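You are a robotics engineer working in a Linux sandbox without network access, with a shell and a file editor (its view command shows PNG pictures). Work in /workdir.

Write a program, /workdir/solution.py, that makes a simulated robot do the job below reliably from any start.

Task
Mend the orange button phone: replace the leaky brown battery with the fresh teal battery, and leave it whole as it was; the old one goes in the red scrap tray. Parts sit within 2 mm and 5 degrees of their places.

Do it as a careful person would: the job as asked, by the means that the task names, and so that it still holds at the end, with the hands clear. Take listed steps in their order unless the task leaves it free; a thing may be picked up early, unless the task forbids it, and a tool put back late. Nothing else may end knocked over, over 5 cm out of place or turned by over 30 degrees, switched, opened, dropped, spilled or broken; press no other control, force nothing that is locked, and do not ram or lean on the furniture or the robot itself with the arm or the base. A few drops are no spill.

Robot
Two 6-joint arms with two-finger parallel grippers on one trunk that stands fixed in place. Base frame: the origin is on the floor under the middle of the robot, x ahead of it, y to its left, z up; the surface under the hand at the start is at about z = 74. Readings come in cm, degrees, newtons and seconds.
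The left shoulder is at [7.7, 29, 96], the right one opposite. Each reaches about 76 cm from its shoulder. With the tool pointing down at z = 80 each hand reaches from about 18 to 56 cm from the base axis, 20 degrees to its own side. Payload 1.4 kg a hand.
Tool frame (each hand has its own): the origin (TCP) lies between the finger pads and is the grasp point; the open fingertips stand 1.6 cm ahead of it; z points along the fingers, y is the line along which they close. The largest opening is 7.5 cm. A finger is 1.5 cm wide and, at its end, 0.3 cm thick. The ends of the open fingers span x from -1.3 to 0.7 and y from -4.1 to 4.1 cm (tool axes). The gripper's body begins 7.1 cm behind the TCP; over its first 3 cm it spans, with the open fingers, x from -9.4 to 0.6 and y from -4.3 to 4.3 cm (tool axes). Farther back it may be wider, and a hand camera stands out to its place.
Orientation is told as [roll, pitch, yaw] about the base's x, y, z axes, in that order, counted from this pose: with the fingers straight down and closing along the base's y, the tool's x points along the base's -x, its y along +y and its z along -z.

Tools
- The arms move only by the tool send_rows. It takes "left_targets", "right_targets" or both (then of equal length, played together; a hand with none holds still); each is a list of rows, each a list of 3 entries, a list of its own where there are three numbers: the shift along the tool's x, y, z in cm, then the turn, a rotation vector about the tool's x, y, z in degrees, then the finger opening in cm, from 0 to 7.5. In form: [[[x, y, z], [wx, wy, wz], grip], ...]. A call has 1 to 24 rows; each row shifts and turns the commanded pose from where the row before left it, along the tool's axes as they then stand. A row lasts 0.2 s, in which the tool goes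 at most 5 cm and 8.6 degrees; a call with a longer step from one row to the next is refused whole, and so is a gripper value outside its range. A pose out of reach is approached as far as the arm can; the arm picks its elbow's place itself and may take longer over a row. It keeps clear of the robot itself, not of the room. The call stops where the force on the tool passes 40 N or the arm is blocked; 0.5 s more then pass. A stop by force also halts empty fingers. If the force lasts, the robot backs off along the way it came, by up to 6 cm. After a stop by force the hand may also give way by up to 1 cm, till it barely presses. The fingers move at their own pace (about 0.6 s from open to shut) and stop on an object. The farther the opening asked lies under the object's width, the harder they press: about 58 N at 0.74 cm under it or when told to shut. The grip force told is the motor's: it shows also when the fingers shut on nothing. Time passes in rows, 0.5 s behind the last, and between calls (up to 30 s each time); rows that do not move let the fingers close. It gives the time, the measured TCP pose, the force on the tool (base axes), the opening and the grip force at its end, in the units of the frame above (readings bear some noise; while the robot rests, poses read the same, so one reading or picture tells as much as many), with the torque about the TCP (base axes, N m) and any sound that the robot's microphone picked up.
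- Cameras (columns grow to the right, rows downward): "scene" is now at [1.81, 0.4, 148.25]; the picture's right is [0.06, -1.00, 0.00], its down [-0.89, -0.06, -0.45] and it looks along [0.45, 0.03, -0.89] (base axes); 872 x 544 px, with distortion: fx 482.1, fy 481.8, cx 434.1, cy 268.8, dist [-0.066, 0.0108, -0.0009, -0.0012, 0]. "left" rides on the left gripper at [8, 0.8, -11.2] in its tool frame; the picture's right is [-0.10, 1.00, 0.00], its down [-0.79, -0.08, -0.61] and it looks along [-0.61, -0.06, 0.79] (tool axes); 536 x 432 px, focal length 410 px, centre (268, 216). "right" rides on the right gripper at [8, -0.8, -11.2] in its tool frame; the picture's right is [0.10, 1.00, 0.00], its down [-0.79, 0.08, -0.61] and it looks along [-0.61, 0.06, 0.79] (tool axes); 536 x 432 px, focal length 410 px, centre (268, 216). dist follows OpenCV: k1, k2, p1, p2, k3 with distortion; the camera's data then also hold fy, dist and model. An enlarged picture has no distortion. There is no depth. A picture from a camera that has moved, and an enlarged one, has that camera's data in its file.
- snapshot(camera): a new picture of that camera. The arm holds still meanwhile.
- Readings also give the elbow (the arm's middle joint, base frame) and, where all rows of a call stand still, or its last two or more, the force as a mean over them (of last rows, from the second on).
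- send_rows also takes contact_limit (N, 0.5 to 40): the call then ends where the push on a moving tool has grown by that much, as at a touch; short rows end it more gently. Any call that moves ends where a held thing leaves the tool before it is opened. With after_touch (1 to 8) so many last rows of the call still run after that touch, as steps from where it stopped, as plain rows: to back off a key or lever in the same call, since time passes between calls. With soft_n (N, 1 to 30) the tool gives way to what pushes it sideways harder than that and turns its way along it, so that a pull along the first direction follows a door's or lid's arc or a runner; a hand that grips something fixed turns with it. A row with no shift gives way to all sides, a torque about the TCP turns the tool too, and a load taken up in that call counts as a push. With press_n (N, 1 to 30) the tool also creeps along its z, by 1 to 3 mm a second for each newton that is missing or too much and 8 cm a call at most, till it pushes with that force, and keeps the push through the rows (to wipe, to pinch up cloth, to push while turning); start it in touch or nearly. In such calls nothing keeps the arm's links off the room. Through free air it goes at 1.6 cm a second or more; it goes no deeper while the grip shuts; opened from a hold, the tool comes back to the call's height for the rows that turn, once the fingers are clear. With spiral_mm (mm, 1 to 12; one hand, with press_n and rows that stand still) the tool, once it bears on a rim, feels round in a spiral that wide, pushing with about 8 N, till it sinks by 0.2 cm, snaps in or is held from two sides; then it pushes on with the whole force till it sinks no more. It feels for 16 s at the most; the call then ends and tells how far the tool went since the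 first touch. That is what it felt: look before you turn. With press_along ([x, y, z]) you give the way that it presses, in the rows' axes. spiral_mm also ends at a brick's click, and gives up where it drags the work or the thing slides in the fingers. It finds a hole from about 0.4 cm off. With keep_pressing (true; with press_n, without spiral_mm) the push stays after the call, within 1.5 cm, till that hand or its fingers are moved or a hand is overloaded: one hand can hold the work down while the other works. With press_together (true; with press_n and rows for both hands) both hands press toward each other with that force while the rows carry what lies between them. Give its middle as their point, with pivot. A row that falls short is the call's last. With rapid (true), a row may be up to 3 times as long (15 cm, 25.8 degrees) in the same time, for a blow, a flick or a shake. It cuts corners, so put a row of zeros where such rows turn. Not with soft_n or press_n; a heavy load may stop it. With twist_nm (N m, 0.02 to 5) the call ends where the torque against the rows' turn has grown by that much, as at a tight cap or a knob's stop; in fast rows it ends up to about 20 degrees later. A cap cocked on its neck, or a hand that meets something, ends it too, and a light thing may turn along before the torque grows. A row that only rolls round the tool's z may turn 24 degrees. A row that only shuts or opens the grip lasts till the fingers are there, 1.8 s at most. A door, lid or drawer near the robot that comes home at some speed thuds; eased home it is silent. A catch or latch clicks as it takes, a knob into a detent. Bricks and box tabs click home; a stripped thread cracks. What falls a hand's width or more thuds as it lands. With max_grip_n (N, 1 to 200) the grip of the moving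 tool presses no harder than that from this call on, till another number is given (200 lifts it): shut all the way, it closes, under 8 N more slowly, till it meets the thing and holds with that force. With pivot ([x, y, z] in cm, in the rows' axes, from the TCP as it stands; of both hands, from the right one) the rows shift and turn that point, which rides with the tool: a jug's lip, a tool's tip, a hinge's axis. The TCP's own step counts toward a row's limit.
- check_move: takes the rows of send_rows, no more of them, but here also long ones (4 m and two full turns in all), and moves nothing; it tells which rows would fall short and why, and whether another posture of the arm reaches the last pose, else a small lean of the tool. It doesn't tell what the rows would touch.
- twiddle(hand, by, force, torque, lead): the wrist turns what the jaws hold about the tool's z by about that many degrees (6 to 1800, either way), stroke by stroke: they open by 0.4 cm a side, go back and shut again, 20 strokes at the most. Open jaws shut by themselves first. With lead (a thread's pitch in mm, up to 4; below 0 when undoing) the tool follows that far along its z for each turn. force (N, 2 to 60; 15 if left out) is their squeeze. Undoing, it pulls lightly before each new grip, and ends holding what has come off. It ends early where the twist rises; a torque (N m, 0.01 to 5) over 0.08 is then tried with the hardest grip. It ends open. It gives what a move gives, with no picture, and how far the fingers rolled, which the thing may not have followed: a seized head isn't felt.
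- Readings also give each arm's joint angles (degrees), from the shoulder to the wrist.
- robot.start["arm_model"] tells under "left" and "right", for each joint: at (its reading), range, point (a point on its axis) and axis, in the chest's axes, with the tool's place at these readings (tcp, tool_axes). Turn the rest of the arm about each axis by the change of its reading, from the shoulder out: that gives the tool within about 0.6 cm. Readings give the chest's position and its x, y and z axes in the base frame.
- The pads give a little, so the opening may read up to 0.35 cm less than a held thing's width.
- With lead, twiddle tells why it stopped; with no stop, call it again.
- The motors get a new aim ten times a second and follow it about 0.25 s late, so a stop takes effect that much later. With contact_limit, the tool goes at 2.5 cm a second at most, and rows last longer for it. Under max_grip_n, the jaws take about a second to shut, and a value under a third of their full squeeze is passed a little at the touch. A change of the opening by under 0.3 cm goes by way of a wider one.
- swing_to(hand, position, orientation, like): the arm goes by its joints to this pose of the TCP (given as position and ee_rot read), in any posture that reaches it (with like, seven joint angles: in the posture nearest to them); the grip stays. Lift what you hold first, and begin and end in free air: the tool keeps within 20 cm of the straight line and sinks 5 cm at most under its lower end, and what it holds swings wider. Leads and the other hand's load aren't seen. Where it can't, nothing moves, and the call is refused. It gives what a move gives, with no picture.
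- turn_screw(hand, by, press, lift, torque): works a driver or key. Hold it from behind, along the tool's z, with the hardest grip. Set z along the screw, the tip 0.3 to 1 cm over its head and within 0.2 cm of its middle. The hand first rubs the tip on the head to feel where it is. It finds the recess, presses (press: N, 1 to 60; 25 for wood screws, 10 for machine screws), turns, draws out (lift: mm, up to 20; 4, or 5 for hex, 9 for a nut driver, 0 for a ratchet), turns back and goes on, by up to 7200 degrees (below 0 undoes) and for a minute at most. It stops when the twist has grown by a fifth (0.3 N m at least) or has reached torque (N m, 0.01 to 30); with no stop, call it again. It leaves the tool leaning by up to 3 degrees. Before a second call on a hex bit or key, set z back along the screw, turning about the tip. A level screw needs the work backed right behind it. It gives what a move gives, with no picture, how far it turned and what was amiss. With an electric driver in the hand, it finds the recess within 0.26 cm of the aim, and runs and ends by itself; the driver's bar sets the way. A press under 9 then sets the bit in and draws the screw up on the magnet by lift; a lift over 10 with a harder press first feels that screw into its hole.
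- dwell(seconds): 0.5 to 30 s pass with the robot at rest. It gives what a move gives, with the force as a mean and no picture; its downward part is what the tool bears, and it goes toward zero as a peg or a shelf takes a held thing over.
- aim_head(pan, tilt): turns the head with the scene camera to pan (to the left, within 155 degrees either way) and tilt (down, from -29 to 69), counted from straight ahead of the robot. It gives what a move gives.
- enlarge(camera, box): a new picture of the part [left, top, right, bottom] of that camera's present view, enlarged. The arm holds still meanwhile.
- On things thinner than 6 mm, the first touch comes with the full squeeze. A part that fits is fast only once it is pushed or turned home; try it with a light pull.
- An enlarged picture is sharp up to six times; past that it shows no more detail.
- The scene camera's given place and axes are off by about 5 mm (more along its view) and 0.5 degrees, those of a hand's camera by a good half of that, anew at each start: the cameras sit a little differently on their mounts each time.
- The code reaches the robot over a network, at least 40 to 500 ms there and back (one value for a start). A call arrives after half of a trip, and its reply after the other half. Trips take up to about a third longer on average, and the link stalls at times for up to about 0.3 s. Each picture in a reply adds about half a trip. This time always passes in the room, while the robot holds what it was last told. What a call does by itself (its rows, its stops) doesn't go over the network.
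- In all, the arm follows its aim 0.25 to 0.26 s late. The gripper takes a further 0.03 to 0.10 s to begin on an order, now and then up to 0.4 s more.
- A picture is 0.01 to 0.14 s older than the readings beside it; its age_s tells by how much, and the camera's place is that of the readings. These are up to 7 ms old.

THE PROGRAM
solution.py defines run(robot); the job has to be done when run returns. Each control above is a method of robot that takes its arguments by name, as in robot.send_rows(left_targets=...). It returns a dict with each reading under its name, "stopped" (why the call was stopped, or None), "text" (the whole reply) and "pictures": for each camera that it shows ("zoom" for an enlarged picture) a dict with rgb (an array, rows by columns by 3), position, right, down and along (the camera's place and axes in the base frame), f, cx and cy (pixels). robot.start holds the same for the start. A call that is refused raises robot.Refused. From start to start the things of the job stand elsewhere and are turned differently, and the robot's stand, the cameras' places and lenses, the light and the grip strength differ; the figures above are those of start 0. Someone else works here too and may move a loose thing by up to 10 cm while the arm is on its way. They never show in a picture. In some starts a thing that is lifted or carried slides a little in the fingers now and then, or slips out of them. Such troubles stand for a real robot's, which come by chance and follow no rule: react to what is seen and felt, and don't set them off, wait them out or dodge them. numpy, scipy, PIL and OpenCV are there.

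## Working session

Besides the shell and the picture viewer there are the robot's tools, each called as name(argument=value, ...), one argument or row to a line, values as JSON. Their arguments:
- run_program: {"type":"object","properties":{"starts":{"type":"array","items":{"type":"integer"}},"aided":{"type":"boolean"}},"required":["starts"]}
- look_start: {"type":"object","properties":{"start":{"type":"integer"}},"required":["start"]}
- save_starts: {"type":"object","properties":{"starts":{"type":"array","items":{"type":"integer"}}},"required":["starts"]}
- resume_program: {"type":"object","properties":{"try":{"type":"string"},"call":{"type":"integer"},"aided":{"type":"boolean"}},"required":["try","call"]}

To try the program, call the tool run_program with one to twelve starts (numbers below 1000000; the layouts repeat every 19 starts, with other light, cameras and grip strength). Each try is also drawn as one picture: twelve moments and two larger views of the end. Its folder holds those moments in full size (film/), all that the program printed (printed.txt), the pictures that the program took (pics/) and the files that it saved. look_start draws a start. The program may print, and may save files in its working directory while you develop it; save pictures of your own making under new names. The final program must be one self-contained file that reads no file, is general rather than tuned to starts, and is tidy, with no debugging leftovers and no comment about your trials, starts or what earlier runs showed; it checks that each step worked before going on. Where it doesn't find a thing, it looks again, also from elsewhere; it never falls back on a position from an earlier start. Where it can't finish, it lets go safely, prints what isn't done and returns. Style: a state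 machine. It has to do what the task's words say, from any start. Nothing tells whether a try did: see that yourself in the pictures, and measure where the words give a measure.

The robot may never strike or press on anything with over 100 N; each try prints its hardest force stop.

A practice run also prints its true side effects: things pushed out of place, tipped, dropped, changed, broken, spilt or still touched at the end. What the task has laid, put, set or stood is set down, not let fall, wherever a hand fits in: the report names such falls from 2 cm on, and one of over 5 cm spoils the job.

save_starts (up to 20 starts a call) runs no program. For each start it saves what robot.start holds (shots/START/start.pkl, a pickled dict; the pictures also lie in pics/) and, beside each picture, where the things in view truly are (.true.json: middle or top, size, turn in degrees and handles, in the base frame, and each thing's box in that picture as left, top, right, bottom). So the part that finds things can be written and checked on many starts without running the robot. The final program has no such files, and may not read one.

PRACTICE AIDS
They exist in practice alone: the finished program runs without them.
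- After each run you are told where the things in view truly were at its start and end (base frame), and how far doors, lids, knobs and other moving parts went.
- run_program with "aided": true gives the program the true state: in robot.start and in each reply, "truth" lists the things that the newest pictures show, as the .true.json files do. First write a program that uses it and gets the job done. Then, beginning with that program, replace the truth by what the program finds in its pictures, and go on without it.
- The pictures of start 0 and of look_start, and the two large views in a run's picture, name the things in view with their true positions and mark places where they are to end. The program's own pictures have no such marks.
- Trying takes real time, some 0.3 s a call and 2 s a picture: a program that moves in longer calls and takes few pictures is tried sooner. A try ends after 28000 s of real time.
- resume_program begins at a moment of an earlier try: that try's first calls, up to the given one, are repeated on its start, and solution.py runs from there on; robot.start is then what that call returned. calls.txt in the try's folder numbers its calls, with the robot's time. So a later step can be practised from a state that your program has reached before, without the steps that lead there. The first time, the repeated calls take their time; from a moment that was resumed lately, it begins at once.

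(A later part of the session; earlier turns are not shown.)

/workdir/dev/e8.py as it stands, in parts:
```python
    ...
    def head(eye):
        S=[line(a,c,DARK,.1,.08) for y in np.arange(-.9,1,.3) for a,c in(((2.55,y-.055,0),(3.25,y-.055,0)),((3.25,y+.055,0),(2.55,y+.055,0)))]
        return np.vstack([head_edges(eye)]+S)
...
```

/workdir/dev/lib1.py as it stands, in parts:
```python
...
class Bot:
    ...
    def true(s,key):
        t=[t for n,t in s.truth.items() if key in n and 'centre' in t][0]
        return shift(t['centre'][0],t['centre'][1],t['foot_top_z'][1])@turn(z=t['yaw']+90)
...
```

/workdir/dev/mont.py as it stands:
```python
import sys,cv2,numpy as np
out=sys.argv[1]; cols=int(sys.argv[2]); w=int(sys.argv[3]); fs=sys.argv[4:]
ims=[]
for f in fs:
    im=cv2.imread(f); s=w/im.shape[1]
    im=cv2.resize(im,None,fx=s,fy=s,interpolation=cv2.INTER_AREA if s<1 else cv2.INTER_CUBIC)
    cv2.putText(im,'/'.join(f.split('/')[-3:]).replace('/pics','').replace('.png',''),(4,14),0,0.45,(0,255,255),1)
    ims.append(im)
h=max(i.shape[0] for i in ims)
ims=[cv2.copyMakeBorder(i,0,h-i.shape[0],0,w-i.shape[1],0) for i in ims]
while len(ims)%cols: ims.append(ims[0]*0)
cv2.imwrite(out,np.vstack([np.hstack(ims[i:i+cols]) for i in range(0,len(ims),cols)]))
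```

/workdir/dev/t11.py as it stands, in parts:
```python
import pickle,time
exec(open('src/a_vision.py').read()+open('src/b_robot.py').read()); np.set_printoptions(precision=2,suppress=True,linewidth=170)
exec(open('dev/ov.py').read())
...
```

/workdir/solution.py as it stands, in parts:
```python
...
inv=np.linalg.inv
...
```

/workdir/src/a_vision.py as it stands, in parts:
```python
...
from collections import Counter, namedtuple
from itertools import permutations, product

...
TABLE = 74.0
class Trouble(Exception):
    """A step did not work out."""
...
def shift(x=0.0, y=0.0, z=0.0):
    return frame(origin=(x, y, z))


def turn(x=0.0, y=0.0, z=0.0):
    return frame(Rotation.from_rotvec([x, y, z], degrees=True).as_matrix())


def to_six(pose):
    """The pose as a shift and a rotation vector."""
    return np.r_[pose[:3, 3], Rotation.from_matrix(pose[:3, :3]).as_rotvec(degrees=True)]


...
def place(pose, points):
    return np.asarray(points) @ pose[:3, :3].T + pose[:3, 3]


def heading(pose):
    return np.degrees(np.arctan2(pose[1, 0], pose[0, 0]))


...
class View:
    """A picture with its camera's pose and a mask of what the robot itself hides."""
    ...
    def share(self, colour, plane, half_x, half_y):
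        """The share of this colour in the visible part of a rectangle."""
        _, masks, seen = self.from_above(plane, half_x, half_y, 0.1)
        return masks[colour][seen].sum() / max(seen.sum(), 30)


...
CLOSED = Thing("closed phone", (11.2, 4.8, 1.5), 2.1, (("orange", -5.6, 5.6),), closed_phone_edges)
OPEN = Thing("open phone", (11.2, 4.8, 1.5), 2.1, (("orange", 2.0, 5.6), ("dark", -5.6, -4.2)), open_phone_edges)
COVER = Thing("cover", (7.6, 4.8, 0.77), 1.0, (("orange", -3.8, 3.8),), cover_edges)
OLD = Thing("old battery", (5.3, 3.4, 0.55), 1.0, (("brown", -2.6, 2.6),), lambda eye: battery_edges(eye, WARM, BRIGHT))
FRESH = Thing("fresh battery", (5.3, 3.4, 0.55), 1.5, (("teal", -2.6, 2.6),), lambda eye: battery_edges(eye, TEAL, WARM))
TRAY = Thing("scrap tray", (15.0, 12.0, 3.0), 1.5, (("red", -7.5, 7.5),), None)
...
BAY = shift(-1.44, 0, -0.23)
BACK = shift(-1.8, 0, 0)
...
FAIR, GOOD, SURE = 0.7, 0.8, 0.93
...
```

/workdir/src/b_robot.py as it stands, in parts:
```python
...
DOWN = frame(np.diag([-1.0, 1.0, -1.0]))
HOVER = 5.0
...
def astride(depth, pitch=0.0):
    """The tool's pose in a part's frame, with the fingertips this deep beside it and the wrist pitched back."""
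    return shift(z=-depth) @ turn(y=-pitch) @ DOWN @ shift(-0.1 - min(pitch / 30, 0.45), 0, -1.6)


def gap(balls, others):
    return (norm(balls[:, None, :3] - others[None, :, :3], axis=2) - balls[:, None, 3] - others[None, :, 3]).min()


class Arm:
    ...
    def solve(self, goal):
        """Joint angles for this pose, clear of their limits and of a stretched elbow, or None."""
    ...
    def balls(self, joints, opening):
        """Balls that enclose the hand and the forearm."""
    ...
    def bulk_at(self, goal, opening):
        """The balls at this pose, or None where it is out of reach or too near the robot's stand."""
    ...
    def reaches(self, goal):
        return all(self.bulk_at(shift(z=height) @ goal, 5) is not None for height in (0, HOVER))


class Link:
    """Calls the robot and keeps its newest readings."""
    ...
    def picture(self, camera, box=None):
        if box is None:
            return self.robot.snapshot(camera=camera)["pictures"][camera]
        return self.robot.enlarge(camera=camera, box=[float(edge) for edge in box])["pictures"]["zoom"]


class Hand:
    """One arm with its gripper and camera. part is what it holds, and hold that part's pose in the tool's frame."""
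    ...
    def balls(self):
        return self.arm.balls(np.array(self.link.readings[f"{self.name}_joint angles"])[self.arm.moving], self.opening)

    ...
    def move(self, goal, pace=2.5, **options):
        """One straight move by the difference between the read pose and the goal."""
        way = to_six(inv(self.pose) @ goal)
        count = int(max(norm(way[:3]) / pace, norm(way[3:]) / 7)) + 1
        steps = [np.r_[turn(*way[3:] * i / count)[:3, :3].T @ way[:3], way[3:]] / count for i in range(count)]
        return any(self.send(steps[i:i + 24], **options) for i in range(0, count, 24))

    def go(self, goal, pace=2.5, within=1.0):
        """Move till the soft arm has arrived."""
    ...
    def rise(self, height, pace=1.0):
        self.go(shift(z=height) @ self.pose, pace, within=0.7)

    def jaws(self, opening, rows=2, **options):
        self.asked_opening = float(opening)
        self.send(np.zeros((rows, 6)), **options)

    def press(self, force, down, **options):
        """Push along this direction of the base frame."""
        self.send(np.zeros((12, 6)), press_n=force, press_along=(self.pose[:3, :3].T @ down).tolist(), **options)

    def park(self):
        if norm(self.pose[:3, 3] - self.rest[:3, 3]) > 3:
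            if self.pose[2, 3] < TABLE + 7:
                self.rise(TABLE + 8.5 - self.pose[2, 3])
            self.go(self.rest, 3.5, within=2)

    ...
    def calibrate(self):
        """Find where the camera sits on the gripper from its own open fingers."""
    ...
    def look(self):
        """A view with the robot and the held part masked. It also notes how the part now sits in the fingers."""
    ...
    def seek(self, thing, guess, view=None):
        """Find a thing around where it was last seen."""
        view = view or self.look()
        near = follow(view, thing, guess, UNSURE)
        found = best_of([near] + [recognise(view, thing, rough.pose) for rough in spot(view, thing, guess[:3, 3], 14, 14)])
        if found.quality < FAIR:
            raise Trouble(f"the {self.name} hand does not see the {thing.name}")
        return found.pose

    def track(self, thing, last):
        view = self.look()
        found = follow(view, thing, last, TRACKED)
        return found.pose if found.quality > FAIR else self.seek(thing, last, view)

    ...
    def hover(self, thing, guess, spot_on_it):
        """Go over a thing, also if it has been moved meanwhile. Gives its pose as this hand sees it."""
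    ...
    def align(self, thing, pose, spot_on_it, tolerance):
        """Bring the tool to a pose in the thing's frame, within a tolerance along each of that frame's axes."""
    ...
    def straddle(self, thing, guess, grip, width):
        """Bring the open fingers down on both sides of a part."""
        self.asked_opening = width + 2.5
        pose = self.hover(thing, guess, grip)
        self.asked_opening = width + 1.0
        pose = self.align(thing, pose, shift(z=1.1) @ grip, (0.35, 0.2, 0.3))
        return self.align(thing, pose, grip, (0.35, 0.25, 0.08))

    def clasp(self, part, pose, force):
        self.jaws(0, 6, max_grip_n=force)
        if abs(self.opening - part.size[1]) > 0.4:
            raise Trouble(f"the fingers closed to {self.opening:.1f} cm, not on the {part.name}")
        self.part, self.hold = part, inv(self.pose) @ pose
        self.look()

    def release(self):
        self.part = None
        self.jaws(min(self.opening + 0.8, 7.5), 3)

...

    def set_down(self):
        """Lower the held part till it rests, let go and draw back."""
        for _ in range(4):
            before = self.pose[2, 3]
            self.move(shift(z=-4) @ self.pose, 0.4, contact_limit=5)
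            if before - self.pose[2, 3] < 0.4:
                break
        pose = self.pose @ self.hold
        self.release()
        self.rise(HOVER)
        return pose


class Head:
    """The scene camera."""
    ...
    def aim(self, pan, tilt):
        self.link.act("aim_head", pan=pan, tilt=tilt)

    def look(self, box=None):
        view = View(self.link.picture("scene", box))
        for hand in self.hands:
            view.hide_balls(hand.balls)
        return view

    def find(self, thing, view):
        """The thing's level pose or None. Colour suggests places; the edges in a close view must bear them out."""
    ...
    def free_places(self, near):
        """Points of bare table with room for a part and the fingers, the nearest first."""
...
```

```bash
cd /workdir; head -20 runs/015_start0/printed.txt | cut -c1-250; python3 - <<'E'
import json,pickle,numpy as np
for s in range(19):
    T={t['name']:t for t in json.load(open(f'shots/{s}/pics/000_scene.true.json'))['things']}
    f=lambda n:(T[n]['centre'][:2],T[n]['yaw']+90)
    p=np.array(T['orange button phone']['centre'][:2]); 
    print(s,f('orange button phone'),f('fresh teal battery'),f('red scrap tray'),round(np.linalg.norm(p-T['red scrap tray']['centre'][:2]),1),f('battery leaflet'),[k for k in T if k not in('orange button phone','fresh teal battery','red scrap tray','battery leaflet','scrap','blue repair pad','orange battery cover')])
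st=pickle.load(open('shots/0/start.pkl','rb')); print(st['arm_model']['left']['range'])
E
```

```text
calib left [-0.05  0.05  0.15 -0.09 -0.11  0.06] 1.0
calib right [ 0.34 -0.16 -0.02 -0.18 -0.1   0.01] 0.9365079365079365
battery in phone [-1.39  0.02 -0.1   0.12 -0.91  1.07] 0.48
press right t 98.6 [36.38, -4.96, 77.71] [-1.1, 1.7, -34.7] F [-0.9, -2.6, 12.3] w 0.0 44.9  
     orange button phone [36.9, -5.0, 75.3] -123.0 0 [74.6, 76.1] [4.8, 11.2, 1.5] 
     fresh teal battery [36.1, -4.4, 75.9] -121.0 7 [75.3, 76.4] [3.4, 5.3, 0.6] 
battery in phone [-1.21 -0.03  0.07  0.2  -5.56  0.28] 0.9375
[ 44.06   6.93  74.86   0.54  -1.27 -33.15] 0.98125
   err [-0.33  1.01  2.74  1.33  0.77 -0.35] 0.98
   err [ 0.2  -0.1  -0.06  0.01  0.23  0.26] 0.99
   err [ 0.2  -0.09  0.83  0.05  0.24  0.26] 0.99
   err [ 0.13 -0.06 -0.02 -0.01  0.01  0.23] 0.99
shut left t 112.5 [43.86, 6.79, 75.85] [1.2, -1.1, -33.0] F [-0.6, 0.4, -0.6] w 4.76 24.1  
     orange battery cover [43.9, 7.4, 74.4] -124.0 0 [74.0, 74.8] [4.8, 7.6, 0.8] 
[ 0.03  0.   -0.9  -0.12 -0.23 -0.08] 1.0
[ 38.41  -6.71  76.36  -0.02   0.08 -32.34] 0.9629629629629629
   err [-0.6   0.95  1.88 -0.1  -2.37 -0.61] 0.94 0.96 [ 0.01  0.01 -0.88 -0.07 -0.2  -0.05]
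   err [-0.31  0.08  0.57  0.21 -6.72  0.02] 0.96 0.71 [-0.    0.01 -0.83  0.01 -0.81  0.07]
   err [-0.5   0.05  0.16  0.26 -4.23 -0.18] 0.62 0.79 [-0.    0.   -0.85  0.06 -0.52 -0.07]
   err [-0.54  0.13  0.23  0.09 -4.32 -0.28] 0.64 0.81 [-0.    0.   -0.85  0.04 -0.43 -0.09]
0 ([37.4, -5.7], -34.0) ([38.5, -13.6], -32.0) ([33.9, 23.1], 0.0) 29.0 ([71.4, -16.7], 13.0) []
1 ([37.1, -4.2], -37.0) ([37.8, -16.9], -25.0) ([27.7, 19.2], -1.0) 25.2 ([69.7, -0.2], -5.0) []Traceback (most recent call last):
  File "<stdin>", line 6, in <module>
  File "<stdin>", line 4, in <lambda>
KeyError: 'battery leaflet'
```

```bash
cd /workdir; python3 - <<'E'
import json,pickle,numpy as np,glob
for s in range(19):
    T={}
    for g in glob.glob(f'shots/{s}/pics/*.true.json'): T.update({t['name']:t for t in json.load(open(g))['things']})
    f=lambda n:(*T[n]['centre'][:2],T[n]['yaw']+90) if n in T else None
    p=np.array(T['orange button phone']['centre'][:2]); 
    print(s,f('orange button phone'),f('fresh teal battery'),f('red scrap tray'),round(np.linalg.norm(p-T['red scrap tray']['centre'][:2]),1),f('battery leaflet'),[k for k in T if k not in('orange button phone','fresh teal battery','red scrap tray','battery leaflet','scrap','blue repair pad','orange battery cover')])
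st=pickle.load(open('shots/0/start.pkl','rb')); print(st['arm_model']['left']['range'])
E
python3 dev/mont.py v/m.jpg 4 480 shots/{1,2,3,4,6,7,8,10,11,13,14,18}/pics/000_scene.png
```

```text
0 (37.4, -5.7, -34.0) (38.5, -13.6, -32.0) (33.9, 23.1, 0.0) 29.0 (71.4, -16.7, 13.0) []
1 (37.1, -4.2, -37.0) (37.8, -16.9, -25.0) (27.7, 19.2, -1.0) 25.2 (69.7, -0.2, -5.0) []
2 (42.8, -2.8, -23.0) (46.6, -13.8, -8.0) (56.4, 14.7, 13.0) 22.2 None []
3 (38.1, -11.9, 15.0) (39.3, -17.6, 18.0) (37.7, 18.1, -21.0) 30.0 (63.7, -12.1, 3.0) []
4 (38.1, -7.1, -46.0) (38.9, -19.4, -28.0) (45.0, 19.9, -37.0) 27.9 (69.5, -14.0, -2.0) []
5 (42.8, -4.7, 19.0) (47.5, -12.9, 31.0) (48.6, 25.4, 27.0) 30.7 None []
6 (41.1, -11.3, 19.0) (49.3, -21.3, 9.0) (33.2, 10.1, -2.0) 22.8 (73.1, -18.0, -6.0) []
7 (50.0, -6.2, -10.0) (45.8, -14.0, -23.0) (58.2, 16.9, -7.0) 24.5 None []
8 (31.0, -16.6, -38.0) (29.8, -29.6, -35.0) (26.4, 6.1, 35.0) 23.2 (65.6, -15.9, 5.0) []
9 (38.0, -1.7, 5.0) (45.1, -8.6, 15.0) (25.4, 19.5, 19.0) 24.7 (68.6, -6.1, 6.0) []
10 (39.6, -19.3, 9.0) (49.0, -25.5, 15.0) (38.9, 5.0, -13.0) 24.3 None []
11 (42.0, -8.7, -24.0) (41.6, -16.2, -15.0) (40.6, 16.3, 6.0) 25.0 (66.7, -10.3, -2.0) []
12 (32.2, -8.9, 25.0) (36.8, -15.3, 37.0) (32.8, 11.9, -7.0) 20.8 (58.5, -16.9, -3.0) []
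13 (43.5, 9.7, 14.0) (45.6, -1.4, 3.0) (23.7, 26.4, 3.0) 25.9 (67.4, -11.3, 0.0) []
14 (34.5, -15.7, 6.0) (39.6, -26.2, -8.0) (35.6, 10.1, 6.0) 25.8 (62.9, -25.4, 2.0) []
15 (40.7, -4.9, -14.0) (39.6, -15.9, -13.0) (28.8, 18.3, 23.0) 26.1 (65.6, -21.7, 2.0) []
16 (38.1, -6.4, -31.0) (42.1, -16.7, -17.0) (45.4, 14.2, 32.0) 21.9 (73.2, -12.9, -7.0) []
17 (37.3, -4.2, -23.0) (39.4, -13.2, -32.0) (35.1, 17.3, 3.0) 21.6 (68.5, -5.6, 5.0) []
18 (41.6, -17.7, -7.0) (41.4, -25.3, -17.0) (35.8, 15.9, 18.0) 34.1 (68.1, -9.5, -4.0) []
[[-148.0, 173.0], [-88.0, 118.0], [0.0, 0.0], [2.0, 175.0], [-88.0, 88.0], [2.0, 178.0], [-118.0, 118.0]]
```

View /workdir/v/m.jpg

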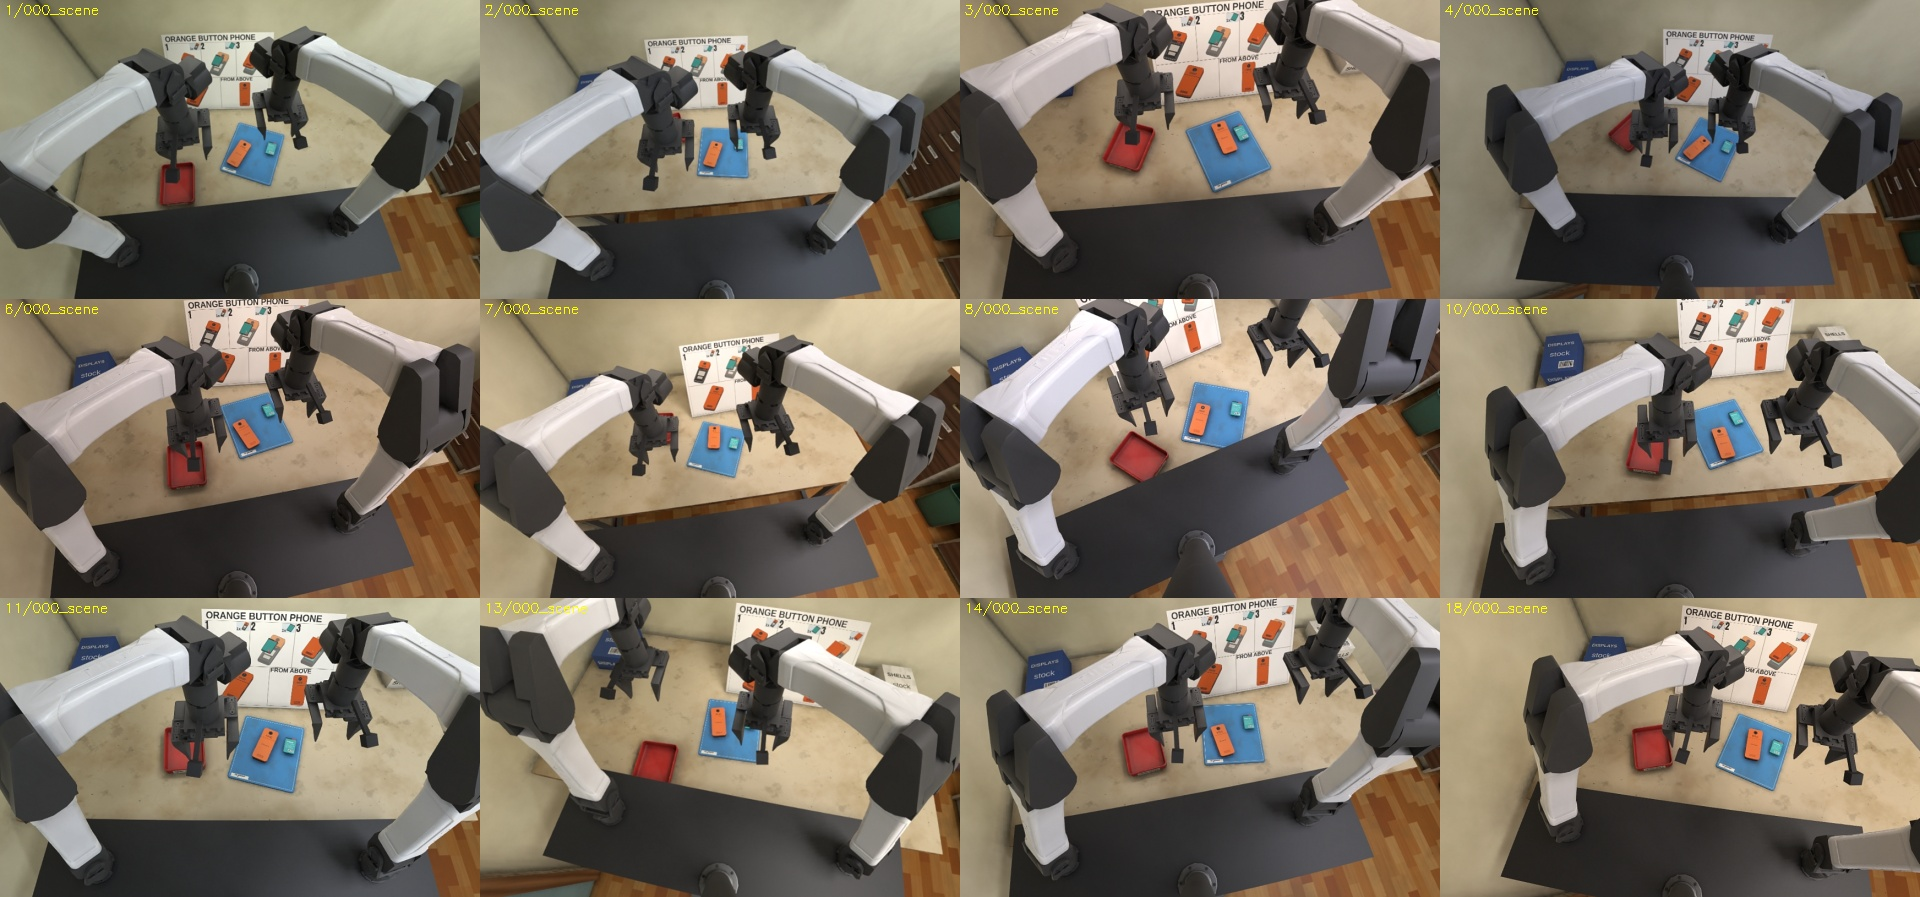

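```bash
cd /workdir; df -h . | tail -1
python3 - <<'E'
import re
p='src/b_robot.py'; s=open(p).read()
s=s.replace('''        if found.quality < FAIR:
            raise Trouble(f"the {self.name} hand does not see the {thing.name}")''','''        if found.quality < GOOD:
            raise Trouble(f"the {self.name} hand does not see the {thing.name}")''')
s=s.replace('''    def set_down(self):''','''    def seat(self, phone, home, rim):
        """Lower the held part by sight into its home in the phone; at the height rim it can first touch."""
        stalled, last_height = 0, np.inf
        for _ in range(45):
            phone = self.track(OPEN, phone)
            error = offset(inv(phone) @ self.pose @ self.hold, home)
            height = error[2]
            on_line = norm(error[:2]) < 0.14 + 0.3 * max(height - rim - 0.2, 0) and abs(error[3:]).max() < 1.5
            if on_line and height < 0.12 or stalled > 3 and height < 0.35:
                return phone
            stalled = stalled + 1 if on_line and height < rim and height > last_height - 0.05 else 0
            last_height = height
            target = max(height - 0.35, min(height - 0.35, rim + 0.3)) if on_line else rim + 0.3
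            self.move(phone @ shift(z=target) @ home @ inv(self.hold), 0.5)
        raise Trouble(f"the {self.part.name} does not go into its place")

    def set_down(self):''')
open(p,'w').write(s)
E
cat > src/c_task.py <<'E'


# ---------------------------------------------------------------- planning

# How deep the fingertips go beside each part, and how hard they squeeze it.
GRIP_DEPTH = {COVER: 0.45, OLD: 0.3, FRESH: 0.3}
SQUEEZE = {COVER: 25, OLD: 20, FRESH: 20}
OVER_PHONE, OVER_TRAY = 3.2, 4.0


def within(pose, thing, thing_pose, margin):
    """Whether the pose lies over the thing's footprint, grown by this margin."""
    return np.all(abs((inv(thing_pose) @ pose)[:2, 3]) < np.array(thing.size[:2]) / 2 + margin)


def fingertip_on_head(side, yaw, lean, azimuth):
    """The pose, in the phone's frame, of shut fingers that lean in from one side to hold the head down."""
    leaning = turn(z=azimuth * side) @ turn(y=lean) @ turn(z=(yaw - azimuth) * side)
    return shift(3.0, 0.6 * side) @ leaning @ DOWN @ shift(z=-1.6)


def plan_opening(hands, phone, tray):
    """The hand that lifts the cover, its grip, and the other hand's pose on the head, with most room between them."""
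    plans = []
    for lifter in hands:
        holder = lifter.other
        grips = [(pitch, shift(0.2) @ astride(0.65, pitch)) for pitch in (22, 28, 35)]
        grips = [(pitch, grip, lifter.arm.bulk_at(phone @ BACK @ grip, 6)) for pitch, grip in grips
                 if lifter.arm.reaches(phone @ BACK @ grip)]
        for yaw, lean, azimuth in product((-60, -45, -30, -15), (42, 48, 55), (30, 45, 65, 85)) if grips else ():
            touch = fingertip_on_head(holder.side, yaw, lean, azimuth)
            holding = holder.arm.bulk_at(phone @ touch, 0)
            if holding is None or not 55 < azimuth - yaw < 125 or not holder.arm.reaches(phone @ touch):
                continue
            body = holding[holding[:, 3] > 1.2]
            floor = [TABLE + (4 if within(shift(*ball[:3]), TRAY, tray, ball[3] + 1) else 2) for ball in body]
            headroom = (body[:, 2] - body[:, 3] - floor).min()
            for pitch, grip, lifting in grips:
                room = min(gap(lifting[lifting[:, 3] > 0.95], holding), 3) + 2 * min(headroom, 1)
                plans.append((room - 0.03 * (lean + abs(pitch - 28)), lifter, grip, touch))
    if not plans:
        raise Trouble("the two hands cannot both reach the phone")
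    return max(plans, key=lambda plan: plan[0])[1:]


def plan_transfer(hands, part, pose, goals):
    """A hand, its grip and a goal such that it reaches the part both here and there, or None."""
    for pitch, hand in product((0, 12, 25), hands):
        grip = astride(GRIP_DEPTH[part], pitch)
        if hand.arm.reaches(pose @ grip):
            for goal in goals:
                if hand.arm.reaches(goal @ grip):
                    return hand, grip, goal
    return None


# ---------------------------------------------------------------- the job

State = Enum("State", "PREPARE SURVEY LIFT_COVER PUT_ASIDE TAKE_OLD SCRAP_OLD TAKE_FRESH SEAT_FRESH "
                      "TAKE_COVER SEAT_COVER PRESS_COVER INSPECT RECOVER GIVE_UP DONE")


class Repair:
    """The job as a state machine. Each state has a method of its name, which gives the next state."""

    def __init__(self, robot):
        self.link = Link(robot)
        self.hands = right, left = Hand(self.link, "right"), Hand(self.link, "left")
        right.other, left.other = left, right
        self.head = Head(self.link, self.hands)
        self.hand = right  # the one at work
        self.phone = self.tray = self.goal = None
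        self.old_scrapped = self.fresh_seated = False

    def locate(self, *things):
        """The first of these things that is found, and its pose."""
        for hand in self.hands:
            hand.park()
        for pan, tilt in ((0, 62), (25, 58), (-25, 58)):
            self.head.aim(pan, tilt)
            view = self.head.look()
            for thing in things:
                pose = self.head.find(thing, view)
                if pose is not None:
                    return thing, pose
        raise Trouble(f"the {things[0].name} is nowhere to be seen")

    def goals_for(self, part):
        if part is OLD:
            return [shift(*self.tray[:2, 3], TABLE + 1) @ turn(z=yaw) for yaw in (0, -25, 25, -50, 50)]
        return [self.phone @ (BACK if part is COVER else BAY)]

    def choose_grip(self, part, pose):
        plan = plan_transfer(self.hands, part, pose, self.goals_for(part))
        if plan is None:
            raise Trouble(f"no hand can take the {part.name} to its place")
        self.hand, grip, self.goal = plan
        return grip

    def pick(self, part, guess, grip):
        pose = self.hand.straddle(part, guess, grip, part.size[1])
        self.hand.clasp(part, pose, SQUEEZE[part])

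    def carry(self, goal):
        start = self.hand.pose @ self.hand.hold
        way = [shift(*point) for point in np.linspace(start[:3, 3], goal[:3, 3], 20)]
        self.hand.carry(goal, OVER_TRAY if any(within(point, TRAY, self.tray, 6) for point in way) else OVER_PHONE)

    def prepare(self):
        for hand in self.hands:
            hand.park()
            hand.calibrate()
        return State.SURVEY

    def survey(self):
        _, self.tray = self.locate(TRAY)
        look, self.phone = self.locate(CLOSED, OPEN)
        if look is CLOSED:
            return State.INSPECT if self.fresh_seated else State.LIFT_COVER
        if not self.old_scrapped:
            return State.TAKE_OLD
        return State.TAKE_COVER if self.fresh_seated else State.TAKE_FRESH

    def lift_cover(self):
        lifter, grip, touch = plan_opening(self.hands, self.phone, self.tray)
        self.hand, holder = lifter, lifter.other
        holder.asked_opening = 5.0
        held = holder.hover(CLOSED, self.phone, shift(2, 4 * holder.side) @ touch)
        holder.jaws(0, 3, max_grip_n=20)
        phone = lifter.straddle(CLOSED, self.phone, BACK @ grip, COVER.size[1])
        lifter.clasp(COVER, phone @ BACK, 30)
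        holder.go(held @ shift(z=1.5) @ touch, 1.0)
        held = holder.align(CLOSED, held, shift(z=0.5) @ touch, (0.3, 0.4, 0.4))
        holder.press(10, -held[:3, 2], keep_pressing=True)
        lifter.move(shift(z=2.8) @ lifter.pose, 0.3)
        holder.rise(HOVER)
        holder.park()
        lifter.track(OPEN, phone)
        return State.PUT_ASIDE

    def put_aside(self):
        hand, part = self.hand, self.hand.part
        for point in self.head.free_places(self.phone):
            goal = shift(*point) @ shift(z=part.size[2]) @ turn(z=heading(self.phone))
            if point[0] < self.phone[0, 3] + 3 and hand.arm.reaches(goal @ inv(hand.hold)) \
                    and plan_transfer(self.hands, part, goal, self.goals_for(part)):
                self.carry(goal)
                print("free", hand.look().share("table", goal @ shift(z=-part.size[2]), 4.5, 3.5))
                hand.set_down()
                return State.SURVEY
        raise Trouble(f"there is no free place for the {part.name}")

    def take_old(self):
        grip = self.choose_grip(OLD, self.phone @ BAY)
        self.hand.asked_opening = 5.0
        phone = self.hand.hover(OPEN, self.phone, BAY @ grip)
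        self.pick(OLD, phone @ BAY, grip)
        return State.SCRAP_OLD

    def scrap_old(self):
        self.carry(self.goal)
        print("red", self.hand.look().share("red", self.goal @ shift(z=-0.6), 3.5, 3))
        self.hand.set_down()
        self.old_scrapped = True
        return State.SURVEY

    def take_fresh(self):
        _, fresh = self.locate(FRESH)
        grip = self.choose_grip(FRESH, fresh)
        self.hand.asked_opening = 5.0
        self.phone = self.hand.hover(OPEN, self.phone, BAY @ grip)
        self.pick(FRESH, fresh, grip)
        return State.SEAT_FRESH

    def seat_fresh(self):
        hand = self.hand
        self.carry(self.phone @ BAY)
        phone = hand.seat(self.phone, BAY, 0.6)
        hand.release()
        hand.rise(3)
        phone = hand.track(OPEN, phone)
        print("seated", offset(inv(phone) @ hand.track(FRESH, phone @ BAY), BAY))
        self.fresh_seated = True
        return State.SURVEY

    def take_cover(self):
        _, cover = self.locate(COVER)
        grip = self.choose_grip(COVER, cover)
        self.hand.asked_opening = 6.0
        self.phone = self.hand.hover(OPEN, self.phone, BACK @ grip)
        self.phone = self.hand.align(OPEN, self.phone, shift(z=1.5) @ BACK @ grip, (1, 1, 1))
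        self.hand.rise(HOVER - 1.5)
        self.pick(COVER, cover, grip)
        return State.SEAT_COVER

    def seat_cover(self):
        hand = self.hand
        self.carry(self.phone @ shift(-1) @ BACK)
        phone = hand.seat(self.phone, BACK, 0.8)
        for force in (8, 15):
            hand.press(force, -phone[:3, 2])
            phone = hand.track(OPEN, phone)
            print("pressed", offset(inv(phone) @ hand.pose @ hand.hold, BACK))
        hand.release()
        hand.rise(3)
        self.phone = hand.track(CLOSED, phone)
        return State.PRESS_COVER

    def press_cover(self):
        hand = self.hand
        hand.jaws(0, 3, max_grip_n=20)
        phone = hand.align(CLOSED, self.phone, BACK @ astride(-0.4), (0.4, 0.4, 0.3))
        hand.press(25, -phone[:3, 2])
        hand.rise(HOVER)
        hand.jaws(7.5, 3)
        hand.track(CLOSED, phone)
        return State.SURVEY

    def inspect(self):
        return State.DONE

    def recover(self):
        return State.GIVE_UP

    def give_up(self):
        return State.DONE


def run(robot):
    repair, state = Repair(robot), State.PREPARE
    while state is not State.DONE:
        print(state.name)
        try:
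            state = getattr(repair, state.name.lower())()
        except Trouble as trouble:
            print(f"  trouble: {trouble}")
            state = State.RECOVER
E
sed -i 's/^from itertools import permutations, product/from enum import Enum\nfrom itertools import product/' src/a_vision.py
cat > dev/dbg.py <<'E'


# ======== development logging ========
import sys as _sys, pickle as _pickle, time as _time
np.set_printoptions(precision=2, suppress=True, linewidth=200)
_LOG = []; _N = [0]; _TRUTH = {}
def _who(d=2):
    f = _sys._getframe(d); names = []
    while f and len(names) < 3:
        if not f.f_code.co_name.startswith(('<', '_')): names.append(f.f_code.co_name)
        f = f.f_back
    return '<'.join(names)
def _tr(r):
    for t in r.get('truth', []) or []:
        if 'centre' in t and any(k in t['name'] for k in ('phone', 'battery', 'tray', 'pad')) and 'leaflet' not in t['name']:
            v = (t['centre'], t['yaw'] + 90, t['tilt'], t['foot_top_z'])
            if _TRUTH.get(t['name']) != v: print('        TRUE', t['name'], *v)
            _TRUTH[t['name']] = v
_act0 = Link.act
def _act(self, control, **a):
    r = _act0(self, control, **a)
    h = 'left' if 'left_targets' in a else 'right' if 'right_targets' in a else None
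    if h:
        extra = [l for l in r['text'].split('\n') if not l.startswith(('left_', 'right_', 'chest', 'head', 'clock', 'left joints', 'right joints')) and l.strip()]
        rows = np.array([[*x[0], *x[1]] for x in a[h + '_targets']])
        print('      %s t%.0f %s n%d by' % (h[0].upper(), r['clock'], _who(3), len(rows)), rows.sum(0), '->', r[h + '_position'], r[h + '_ee_rot'], 'F', r[h + '_ft_force'], 'w', r[h + '_width'], (r['stopped'] or '')[:60], [e[:100] for e in extra if 'stopped in row' not in e] or '')
    _tr(r); return r
Link.act = _act
def _picture(self, camera, box=None):
    r = self.robot.snapshot(camera=camera) if box is None else self.robot.enlarge(camera=camera, box=[float(e) for e in box])
    _N[0] += 1; _tr(r); p = r['pictures'][camera if box is None else 'zoom']; _LAST[:] = [p]
    return p
_LAST = []
Link.picture = _picture
_vinit = View.__init__
def _vi(self, picture, pose=None):
    _vinit(self, picture, pose); self.n = _N[0]; self.meta = {k: v for k, v in picture.items() if k != 'rgb'}
View.__init__ = _vi
def _note(kind, view, thing, guess, s, doubt=None):
    _LOG.append(dict(kind=kind, n=view.n, meta=view.meta, cam=view.pose, hidden=np.packbits(view.hidden), thing=thing.name, guess=guess, pose=s.pose, q=s.quality, doubt=doubt, truth=dict(_TRUTH)))
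    print('    #%d %s %s q%.2f' % (view.n, kind, thing.name, s.quality), to_six(s.pose) if s.pose is not None else None, _who(3))
_follow0, _rec0, _off0, _spot0 = follow, recognise, offset, spot
def follow(view, thing, last, doubt):
    s = _follow0(view, thing, last, doubt); _note('follow', view, thing, last, s, doubt); return s
def recognise(view, thing, rough):
    s = _rec0(view, thing, rough); _note('recognise', view, thing, rough, s); return s
def spot(view, thing, *a, **k):
    s = _spot0(view, thing, *a, **k); print('    #%d spot %s' % (view.n, thing.name), [(round(x.quality, 2), to_six(x.pose)[[0, 1, 5]]) for x in s]); return s
def offset(a, b):
    e = _off0(a, b); print('   ERR', e, _who()); return e
_run0 = run
def run(robot):
    _tr(robot.start)
    try: _run0(robot)
    finally: _pickle.dump(_LOG, open('log.pkl', 'wb')); print('pictures', _N[0])
E
cat > dev/mk.sh <<'E'
#!/bin/bash
cd /workdir; cat src/a_vision.py src/b_robot.py src/c_task.py "$@" > solution.py; python3 -m py_compile solution.py && wc -l solution.py
E
chmod +x dev/mk.sh; dev/mk.sh dev/dbg.py
cat > dev/t13.py <<'E'
import json,pickle,time,glob
exec(''.join(open('src/'+f).read() for f in('a_vision.py','b_robot.py','c_task.py'))); np.set_printoptions(precision=2,suppress=True,linewidth=170)
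class R: pass
for s in range(19):
    T={}
    for g in glob.glob(f'shots/{s}/pics/*.true.json'): T.update({t['name']:t for t in json.load(open(g))['things']})
    f=lambda n:shift(*T[n]['centre'][:2],T[n]['foot_top_z'][1])@turn(z=T[n]['yaw']+90)
    r=R(); r.start=pickle.load(open(f'shots/{s}/start.pkl','rb')); J=Repair(r); J.phone=P=f('orange button phone'); J.tray=f('red scrap tray'); t=time.time()
    try:
        l,g,k=plan_opening(J.hands,P,J.tray); A=l.arm.bulk_at(P@BACK@g,6); B=l.other.arm.bulk_at(P@k,0); b=B[B[:,3]>1.2]
        o=(l.name,round(np.degrees(np.arccos(-g[2,2]))),'lean',round(np.degrees(np.arccos(-k[2,2]))),'az',round(np.degrees(np.arctan2(-k[1,2],-k[0,2]))),'yaw',round(np.degrees(np.arctan2(-k[1,0],-k[0,0]))),'gap %.1f low %.1f'%(gap(A[A[:,3]>.95],B),(b[:,2]-b[:,3]).min()))
    except Trouble as e: o=(e,)
    out=[]
    for part,pose in((OLD,P@BAY),(FRESH,f('fresh teal battery'))):
        p=plan_transfer(J.hands,part,pose,J.goals_for(part)); out.append(p and (p[0].name,round(np.degrees(np.arccos(-p[1][2,2]))),round(heading(p[2]))))
    print(s,*o,out,round(time.time()-t,1))
E
python3 dev/t13.py
```

```text
/dev/vda        252G  1.6G   80G   2% /
988 solution.py
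0 left 28 lean 42 az -30 yaw 49 gap 3.6 low 78.0 [('left', 0, 0), ('right', 0, -34)] 1.8
1 left 28 lean 42 az -30 yaw 49 gap 3.6 low 78.0 [('right', 0, -50), ('right', 0, -37)] 1.8
2 left 28 lean 42 az -45 yaw 34 gap 2.8 low 78.0 [('left', 25, 0), ('right', 0, -23)] 3.2
3 right 35 lean 42 az 65 yaw -18 gap 2.8 low 78.0 [('right', 25, 50), ('right', 0, 15)] 3.1
4 left 28 lean 42 az -30 yaw 49 gap 3.6 low 78.0 [('left', 12, 0), ('right', 0, -46)] 3.6
5 right 35 lean 42 az 65 yaw -18 gap 2.8 low 78.0 [('left', 12, 0), ('right', 0, 19)] 2.5
6 right 35 lean 48 az 65 yaw -18 gap 3.4 low 77.5 [('right', 0, 0), ('right', 0, 19)] 3.6
7 left 35 lean 55 az -85 yaw 11 gap 2.0 low 77.1 [('left', 25, 0), ('right', 12, -10)] 2.7
8 the two hands cannot both reach the phone [('right', 0, -50), ('right', 0, -38)] 0.2
9 left 35 lean 42 az -65 yaw 18 gap 2.8 low 78.0 [('left', 0, -50), ('right', 0, 5)] 3.1
10 right 35 lean 55 az 85 yaw -11 gap 2.0 low 77.1 [('right', 0, 0), ('right', 0, 9)] 1.6
11 left 28 lean 42 az -45 yaw 34 gap 2.8 low 78.0 [('left', 12, 0), ('right', 0, -24)] 2.1
12 the two hands cannot both reach the phone [('right', 0, -25), ('right', 0, 25)] 0.1
13 right 35 lean 42 az 65 yaw -18 gap 2.8 low 78.0 [None, ('left', 12, 14)] 2.2
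14 left 22 lean 55 az -65 yaw 28 gap 1.1 low 77.0 [('right', 0, -25), ('right', 0, 6)] 2.2
15 left 28 lean 42 az -45 yaw 34 gap 2.8 low 78.0 [('right', 0, -50), ('right', 0, -14)] 2.2
16 left 28 lean 42 az -30 yaw 49 gap 3.6 low 78.0 [('left', 0, 0), ('right', 0, -31)] 2.6
17 left 28 lean 42 az -30 yaw 49 gap 3.6 low 78.0 [('left', 0, 0), ('right', 0, -23)] 1.8
18 left 35 lean 42 az -65 yaw 18 gap 2.8 low 78.0 [('right', 25, 0), ('right', 0, -7)] 2.5
```

```bash
cd /workdir; cat > dev/e16.py <<'E'

def run(robot):
    J=Repair(robot); H=J.hands[0]
    H.go(shift(36,-20,84)@DOWN)
    first=True
    for pitch in (0,15,28,35,-15):
        for z in (75.5,78,80.5,83):
            out=[]
            for x in range(34,19,-1):
                G=shift(x,-20,z)@astride(0,pitch); mid=shift(37,-20,z)@astride(0,pitch)
                rows=[[w[:3].tolist(),w[3:].tolist(),6.0] for w in (to_six(inv(H.pose)@mid),to_six(inv(mid)@G))]
                r=robot.check_move(right_targets=rows)
                j=H.arm.solve(G); m=None
                if j is not None:
                    X,_,Z,R=H.arm.balls(j,6).T; m=round((np.hypot(np.maximum(X-STAND_FRONT,0),Z-Z.clip(STAND_LOW,STAND_HIGH))-R).min(),1)
                if first: print(r['text']); first=False
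                if 'short' in r['text'] and 'no row' not in r['text'].lower() and 'none' not in r['text'].lower():
                    print(pitch,z,x,m,r['text'][:260]); break
            else: print(pitch,z,'all ok',m)
E
dev/mk.sh dev/e16.py
```

```text
952 solution.py
```

run_program(
  starts=[8],
  aided=true,
)

```text
start 8: the program ran to its end; ended at 19 s after 234 calls; force stops 0; side effects: none; picture: runs/016_start8/film.png
truly, at the start (base frame, cm): orange button phone middle [31.0, -16.6, 75.3], turned -128.0 degrees; fresh teal battery middle [29.8, -29.6, 75.6], turned -125.0 degrees; orange battery cover middle [29.6, -15.5, 75.7], turned -128.0 degrees; scrap top [26.4, 6.1, 74.4], turned -55.0 degrees; red scrap tray middle [26.4, 6.1, 75.5], turned -55.0 degrees; blue repair pad middle [30.8, -22.8, 74.6], turned -125.0 degrees; battery leaflet middle [65.6, -15.9, 87.3], turned -85.0 degrees
truly, at the end (base frame, cm): orange button phone middle [31.0, -16.6, 75.3], turned -128.0 degrees; fresh teal battery middle [29.8, -29.6, 75.6], turned -125.0 degrees; orange battery cover middle [29.6, -15.5, 75.7], turned -128.0 degrees; scrap top [26.4, 6.1, 74.4], turned -55.0 degrees; blue repair pad middle [30.8, -22.8, 74.6], turned -125.0 degrees; red scrap tray middle [26.4, 6.1, 75.5], turned -55.0 degrees; battery leaflet middle [65.6, -15.9, 87.3], turned -85.0 degrees
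 ok -2.8
0 80.5 all ok -0.7
0 83 all ok 1.8
15 75.5 28 -2.0 right hand would fall short: row 2 (row 2: the arm would meet the robot's body; short by 0.6 cm and 0.0 degrees; no clear posture reaches the last pose from here; it does with the tool turned by [-10.0, 11.0, -3.0] degrees about the base axes)
15 78 20 -2.8 right hand would fall short: row 2 (row 2: the arm would meet the robot's body; short by 1.1 cm and 0.0 degrees; no clear posture reaches the last pose from here; it does with the tool turned by [-14.0, 0.0, -4.0] degrees about the base axes)
15 80.5 all ok -2.8
15 83 all ok -0.8
28 75.5 30 0.5 right hand would fall short: row 2 (row 2: the arm would meet the robot's body; short by 1.2 cm and 0.0 degrees; no clear posture reaches the last pose from here; it does with the tool turned by [-9.0, 11.0, -5.0] degrees about the base axes)
28 78 30 -1.9 right hand would fall short: row 2 (row 2: the arm would meet the robot's body; short by 1.2 cm and 0.0 degrees; no clear posture reaches the last pose from here; it does with the tool turned by [-9.0, 11.0, -5.0] degrees about the base axes)
28 80.5 23 -2.8 right hand would fall short: row 2 (row 2: the arm would meet the robot's body; short by 1.0 cm and 0.0 degrees; no clear posture reaches the last pose from here; it does with the tool turned by [-13.0, 0.0, -7.0] degrees about the base axes)
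28 83 all ok -2.8
35 75.5 31 2.3 right hand would fall short: row 2 (row 2: the arm would meet the robot's body; short by 1.0 cm and 0.0 degrees; no clear posture reaches the last pose from here; it does with the tool turned by [-9.0, 11.0, -6.0] degrees about the base axes)
35 78 31 -0.2 right hand would fall short: row 2 (row 2: the arm would meet the robot's body; short by 1.1 cm and 0.0 degrees; no clear posture reaches the last pose from here; it does with the tool turned by [-9.0, 11.0, -6.0] degrees about the base axes)
35 80.5 31 -2.3 right hand would fall short: row 2 (row 2: the arm would meet the robot's body; short by 0.4 cm and 0.0 degrees; no clear posture reaches the last pose from here; it does with the tool turned by [-9.0, 11.0, -6.0] degrees about the base axes)
35 83 23 -2.8 right hand would fall short: row 2 (row 2: the arm would meet the robot's body; short by 1.2 cm and 0.0 degrees; no clear posture reaches the last pose from here; it does with the tool turned by [-12.0, 0.0, -9.0] degrees about the base axes)
-15 75.5 all ok -2.8
-15 78 all ok -1.3
-15 80.5 all ok 1.2
-15 83 all ok 3.7
```

```bash
cd /workdir; head -12 runs/016_start8/printed.txt | cut -c1-250; cat > dev/e16.py <<'E'

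def run(robot):
    J=Repair(robot); H=J.hands[0]
    H.go(shift(36,-20,84)@DOWN)
    def test(via,G):
        P=H.pose; rows=[]
        for T in (via,G):
            w=to_six(inv(P)@T); rows.append([w[:3].tolist(),w[3:].tolist(),6.0]); P=T
        t=robot.check_move(right_targets=rows)['text']
        return 'row 1' if 'short: row 1' in t or 'short: rows 1' in t else ('would fall short' in t and ('body' if 'body' in t else 'other'))
    for y,yaw,pitch in ((-20,0,0),(-20,0,15),(-20,0,30),(-20,0,45),(-20,30,30),(-20,-38,28),(-8,25,30),(-30,0,30)):
        for z in (72,74,75.5,77,78.5,80,81.5,83):
            g=lambda x: shift(x,y,z)@turn(z=yaw)@astride(0,pitch)
            lo,hi=18,38; why=test(g(38),g(lo))
            if not why or why=='row 1': print(y,yaw,pitch,z,why or 'free'); continue
            for _ in range(6):
                m=(lo+hi)/2; w=test(g(38),g(m))
                if w: lo,why=m,w
                else: hi=m
            print(y,yaw,pitch,z,why,'limit %.1f'%hi,'cam',place(g(hi),[8.7,0,-12]))
E
dev/mk.sh dev/e16.py
```

```text
every row is in reach
0 75.5 all ok -2.8
0 78 all ok -2.8
0 80.5 all ok -0.7
0 83 all ok 1.8
15 75.5 28 -2.0 right hand would fall short: row 2 (row 2: the arm would meet the robot's body; short by 0.6 cm and 0.0 degrees; no clear posture reaches the last pose from here; it does with the tool turned by [-10.0, 11.0, -3.0] degrees about the b
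15 78 20 -2.8 right hand would fall short: row 2 (row 2: the arm would meet the robot's body; short by 1.1 cm and 0.0 degrees; no clear posture reaches the last pose from here; it does with the tool turned by [-14.0, 0.0, -4.0] degrees about the base
15 80.5 all ok -2.8
15 83 all ok -0.8
28 75.5 30 0.5 right hand would fall short: row 2 (row 2: the arm would meet the robot's body; short by 1.2 cm and 0.0 degrees; no clear posture reaches the last pose from here; it does with the tool turned by [-9.0, 11.0, -5.0] degrees about the bas
28 78 30 -1.9 right hand would fall short: row 2 (row 2: the arm would meet the robot's body; short by 1.2 cm and 0.0 degrees; no clear posture reaches the last pose from here; it does with the tool turned by [-9.0, 11.0, -5.0] degrees about the base
28 80.5 23 -2.8 right hand would fall short: row 2 (row 2: the arm would meet the robot's body; short by 1.0 cm and 0.0 degrees; no clear posture reaches the last pose from here; it does with the tool turned by [-13.0, 0.0, -7.0] degrees about the ba
953 solution.py
```

run_program(
  starts=[8],
  aided=true,
)

```text
start 8: the program ran to its end; ended at 25 s after 347 calls; force stops 0; side effects: none; picture: runs/017_start8/film.png
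truly, at the start (base frame, cm): orange button phone middle [31.0, -16.6, 75.3], turned -128.0 degrees; fresh teal battery middle [29.8, -29.6, 75.6], turned -125.0 degrees; orange battery cover middle [29.6, -15.5, 75.7], turned -128.0 degrees; scrap top [26.4, 6.1, 74.4], turned -55.0 degrees; red scrap tray middle [26.4, 6.1, 75.5], turned -55.0 degrees; blue repair pad middle [30.8, -22.8, 74.6], turned -125.0 degrees; battery leaflet middle [65.6, -15.9, 87.3], turned -85.0 degrees
truly, at the end (base frame, cm): orange button phone middle [31.0, -16.6, 75.3], turned -128.0 degrees; fresh teal battery middle [29.8, -29.6, 75.6], turned -125.0 degrees; orange battery cover middle [29.6, -15.5, 75.7], turned -128.0 degrees; scrap top [26.4, 6.1, 74.4], turned -55.0 degrees; blue repair pad middle [30.8, -22.8, 74.6], turned -125.0 degrees; red scrap tray middle [26.4, 6.1, 75.5], turned -55.0 degrees; battery leaflet middle [65.6, -15.9, 87.3], turned -85.0 degrees
13.55792751 -20.          75.85373196]
-20 0 45 74 body limit 32.1 cam [ 16.68292751 -20.          77.85373196]
-20 0 45 75.5 body limit 32.7 cam [ 17.30792751 -20.          79.35373196]
-20 0 45 77 body limit 32.7 cam [ 17.30792751 -20.          80.85373196]
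-20 0 45 78.5 body limit 32.7 cam [ 17.30792751 -20.          82.35373196]
-20 0 45 80 body limit 32.7 cam [ 17.30792751 -20.          83.85373196]
-20 0 45 81.5 body limit 32.7 cam [ 17.30792751 -20.          85.35373196]
-20 0 45 83 body limit 32.7 cam [ 17.30792751 -20.          86.85373196]
-20 30 30 72 body limit 28.9 cam [ 16.93602725 -26.92905352  79.70294549]
-20 30 30 74 body limit 29.2 cam [ 17.24852725 -26.92905352  81.70294549]
-20 30 30 75.5 body limit 29.2 cam [ 17.24852725 -26.92905352  83.20294549]
-20 30 30 77 body limit 29.2 cam [ 17.24852725 -26.92905352  84.70294549]
-20 30 30 78.5 body limit 29.2 cam [ 17.24852725 -26.92905352  86.20294549]
-20 30 30 80 body limit 23.3 cam [ 11.31102725 -26.92905352  87.70294549]
-20 30 30 81.5 body limit 23.3 cam [ 11.31102725 -26.92905352  89.20294549]
-20 30 30 83 body limit 22.7 cam [ 10.68602725 -26.92905352  90.70294549]
-20 -38 28 72 body limit 28.9 cam [ 18.23565508 -11.63880239  80.18189403]
-20 -38 28 74 body limit 28.9 cam [ 18.23565508 -11.63880239  82.18189403]
-20 -38 28 75.5 body limit 28.9 cam [ 18.23565508 -11.63880239  83.68189403]
-20 -38 28 77 body limit 28.9 cam [ 18.23565508 -11.63880239  85.18189403]
-20 -38 28 78.5 body limit 28.3 cam [ 17.61065508 -11.63880239  86.68189403]
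-20 -38 28 80 body limit 22.4 cam [ 11.67315508 -11.63880239  88.18189403]
-20 -38 28 81.5 body limit 21.4 cam [ 10.73565508 -11.63880239  89.68189403]
-20 -38 28 83 body limit 20.2 cam [  9.48565508 -11.63880239  91.18189403]
-8 25 30 72 row 1
-8 25 30 74 row 1
-8 25 30 75.5 row 1
-8 25 30 77 row 1
-8 25 30 78.5 row 1
-8 25 30 80 row 1
-8 25 30 81.5 row 1
-8 25 30 83 row 1
-30 0 30 72 body limit 31.1 cam [ 17.26689296 -30.          79.70294549]
-30 0 30 74 body limit 31.1 cam [ 17.26689296 -30.          81.70294549]
-30 0 30 75.5 body limit 31.1 cam [ 17.26689296 -30.          83.20294549]
-30 0 30 77 body limit 31.1 cam [ 17.26689296 -30.          84.70294549]
-30 0 30 78.5 body limit 31.1 cam [ 17.26689296 -30.          86.20294549]
-30 0 30 80 body limit 25.2 cam [ 11.32939296 -30.          87.70294549]
-30 0 30 81.5 body limit 25.2 cam [ 11.32939296 -30.          89.20294549]
-30 0 30 83 body limit 25.5 cam [ 11.64189296 -30.          90.70294549]
```

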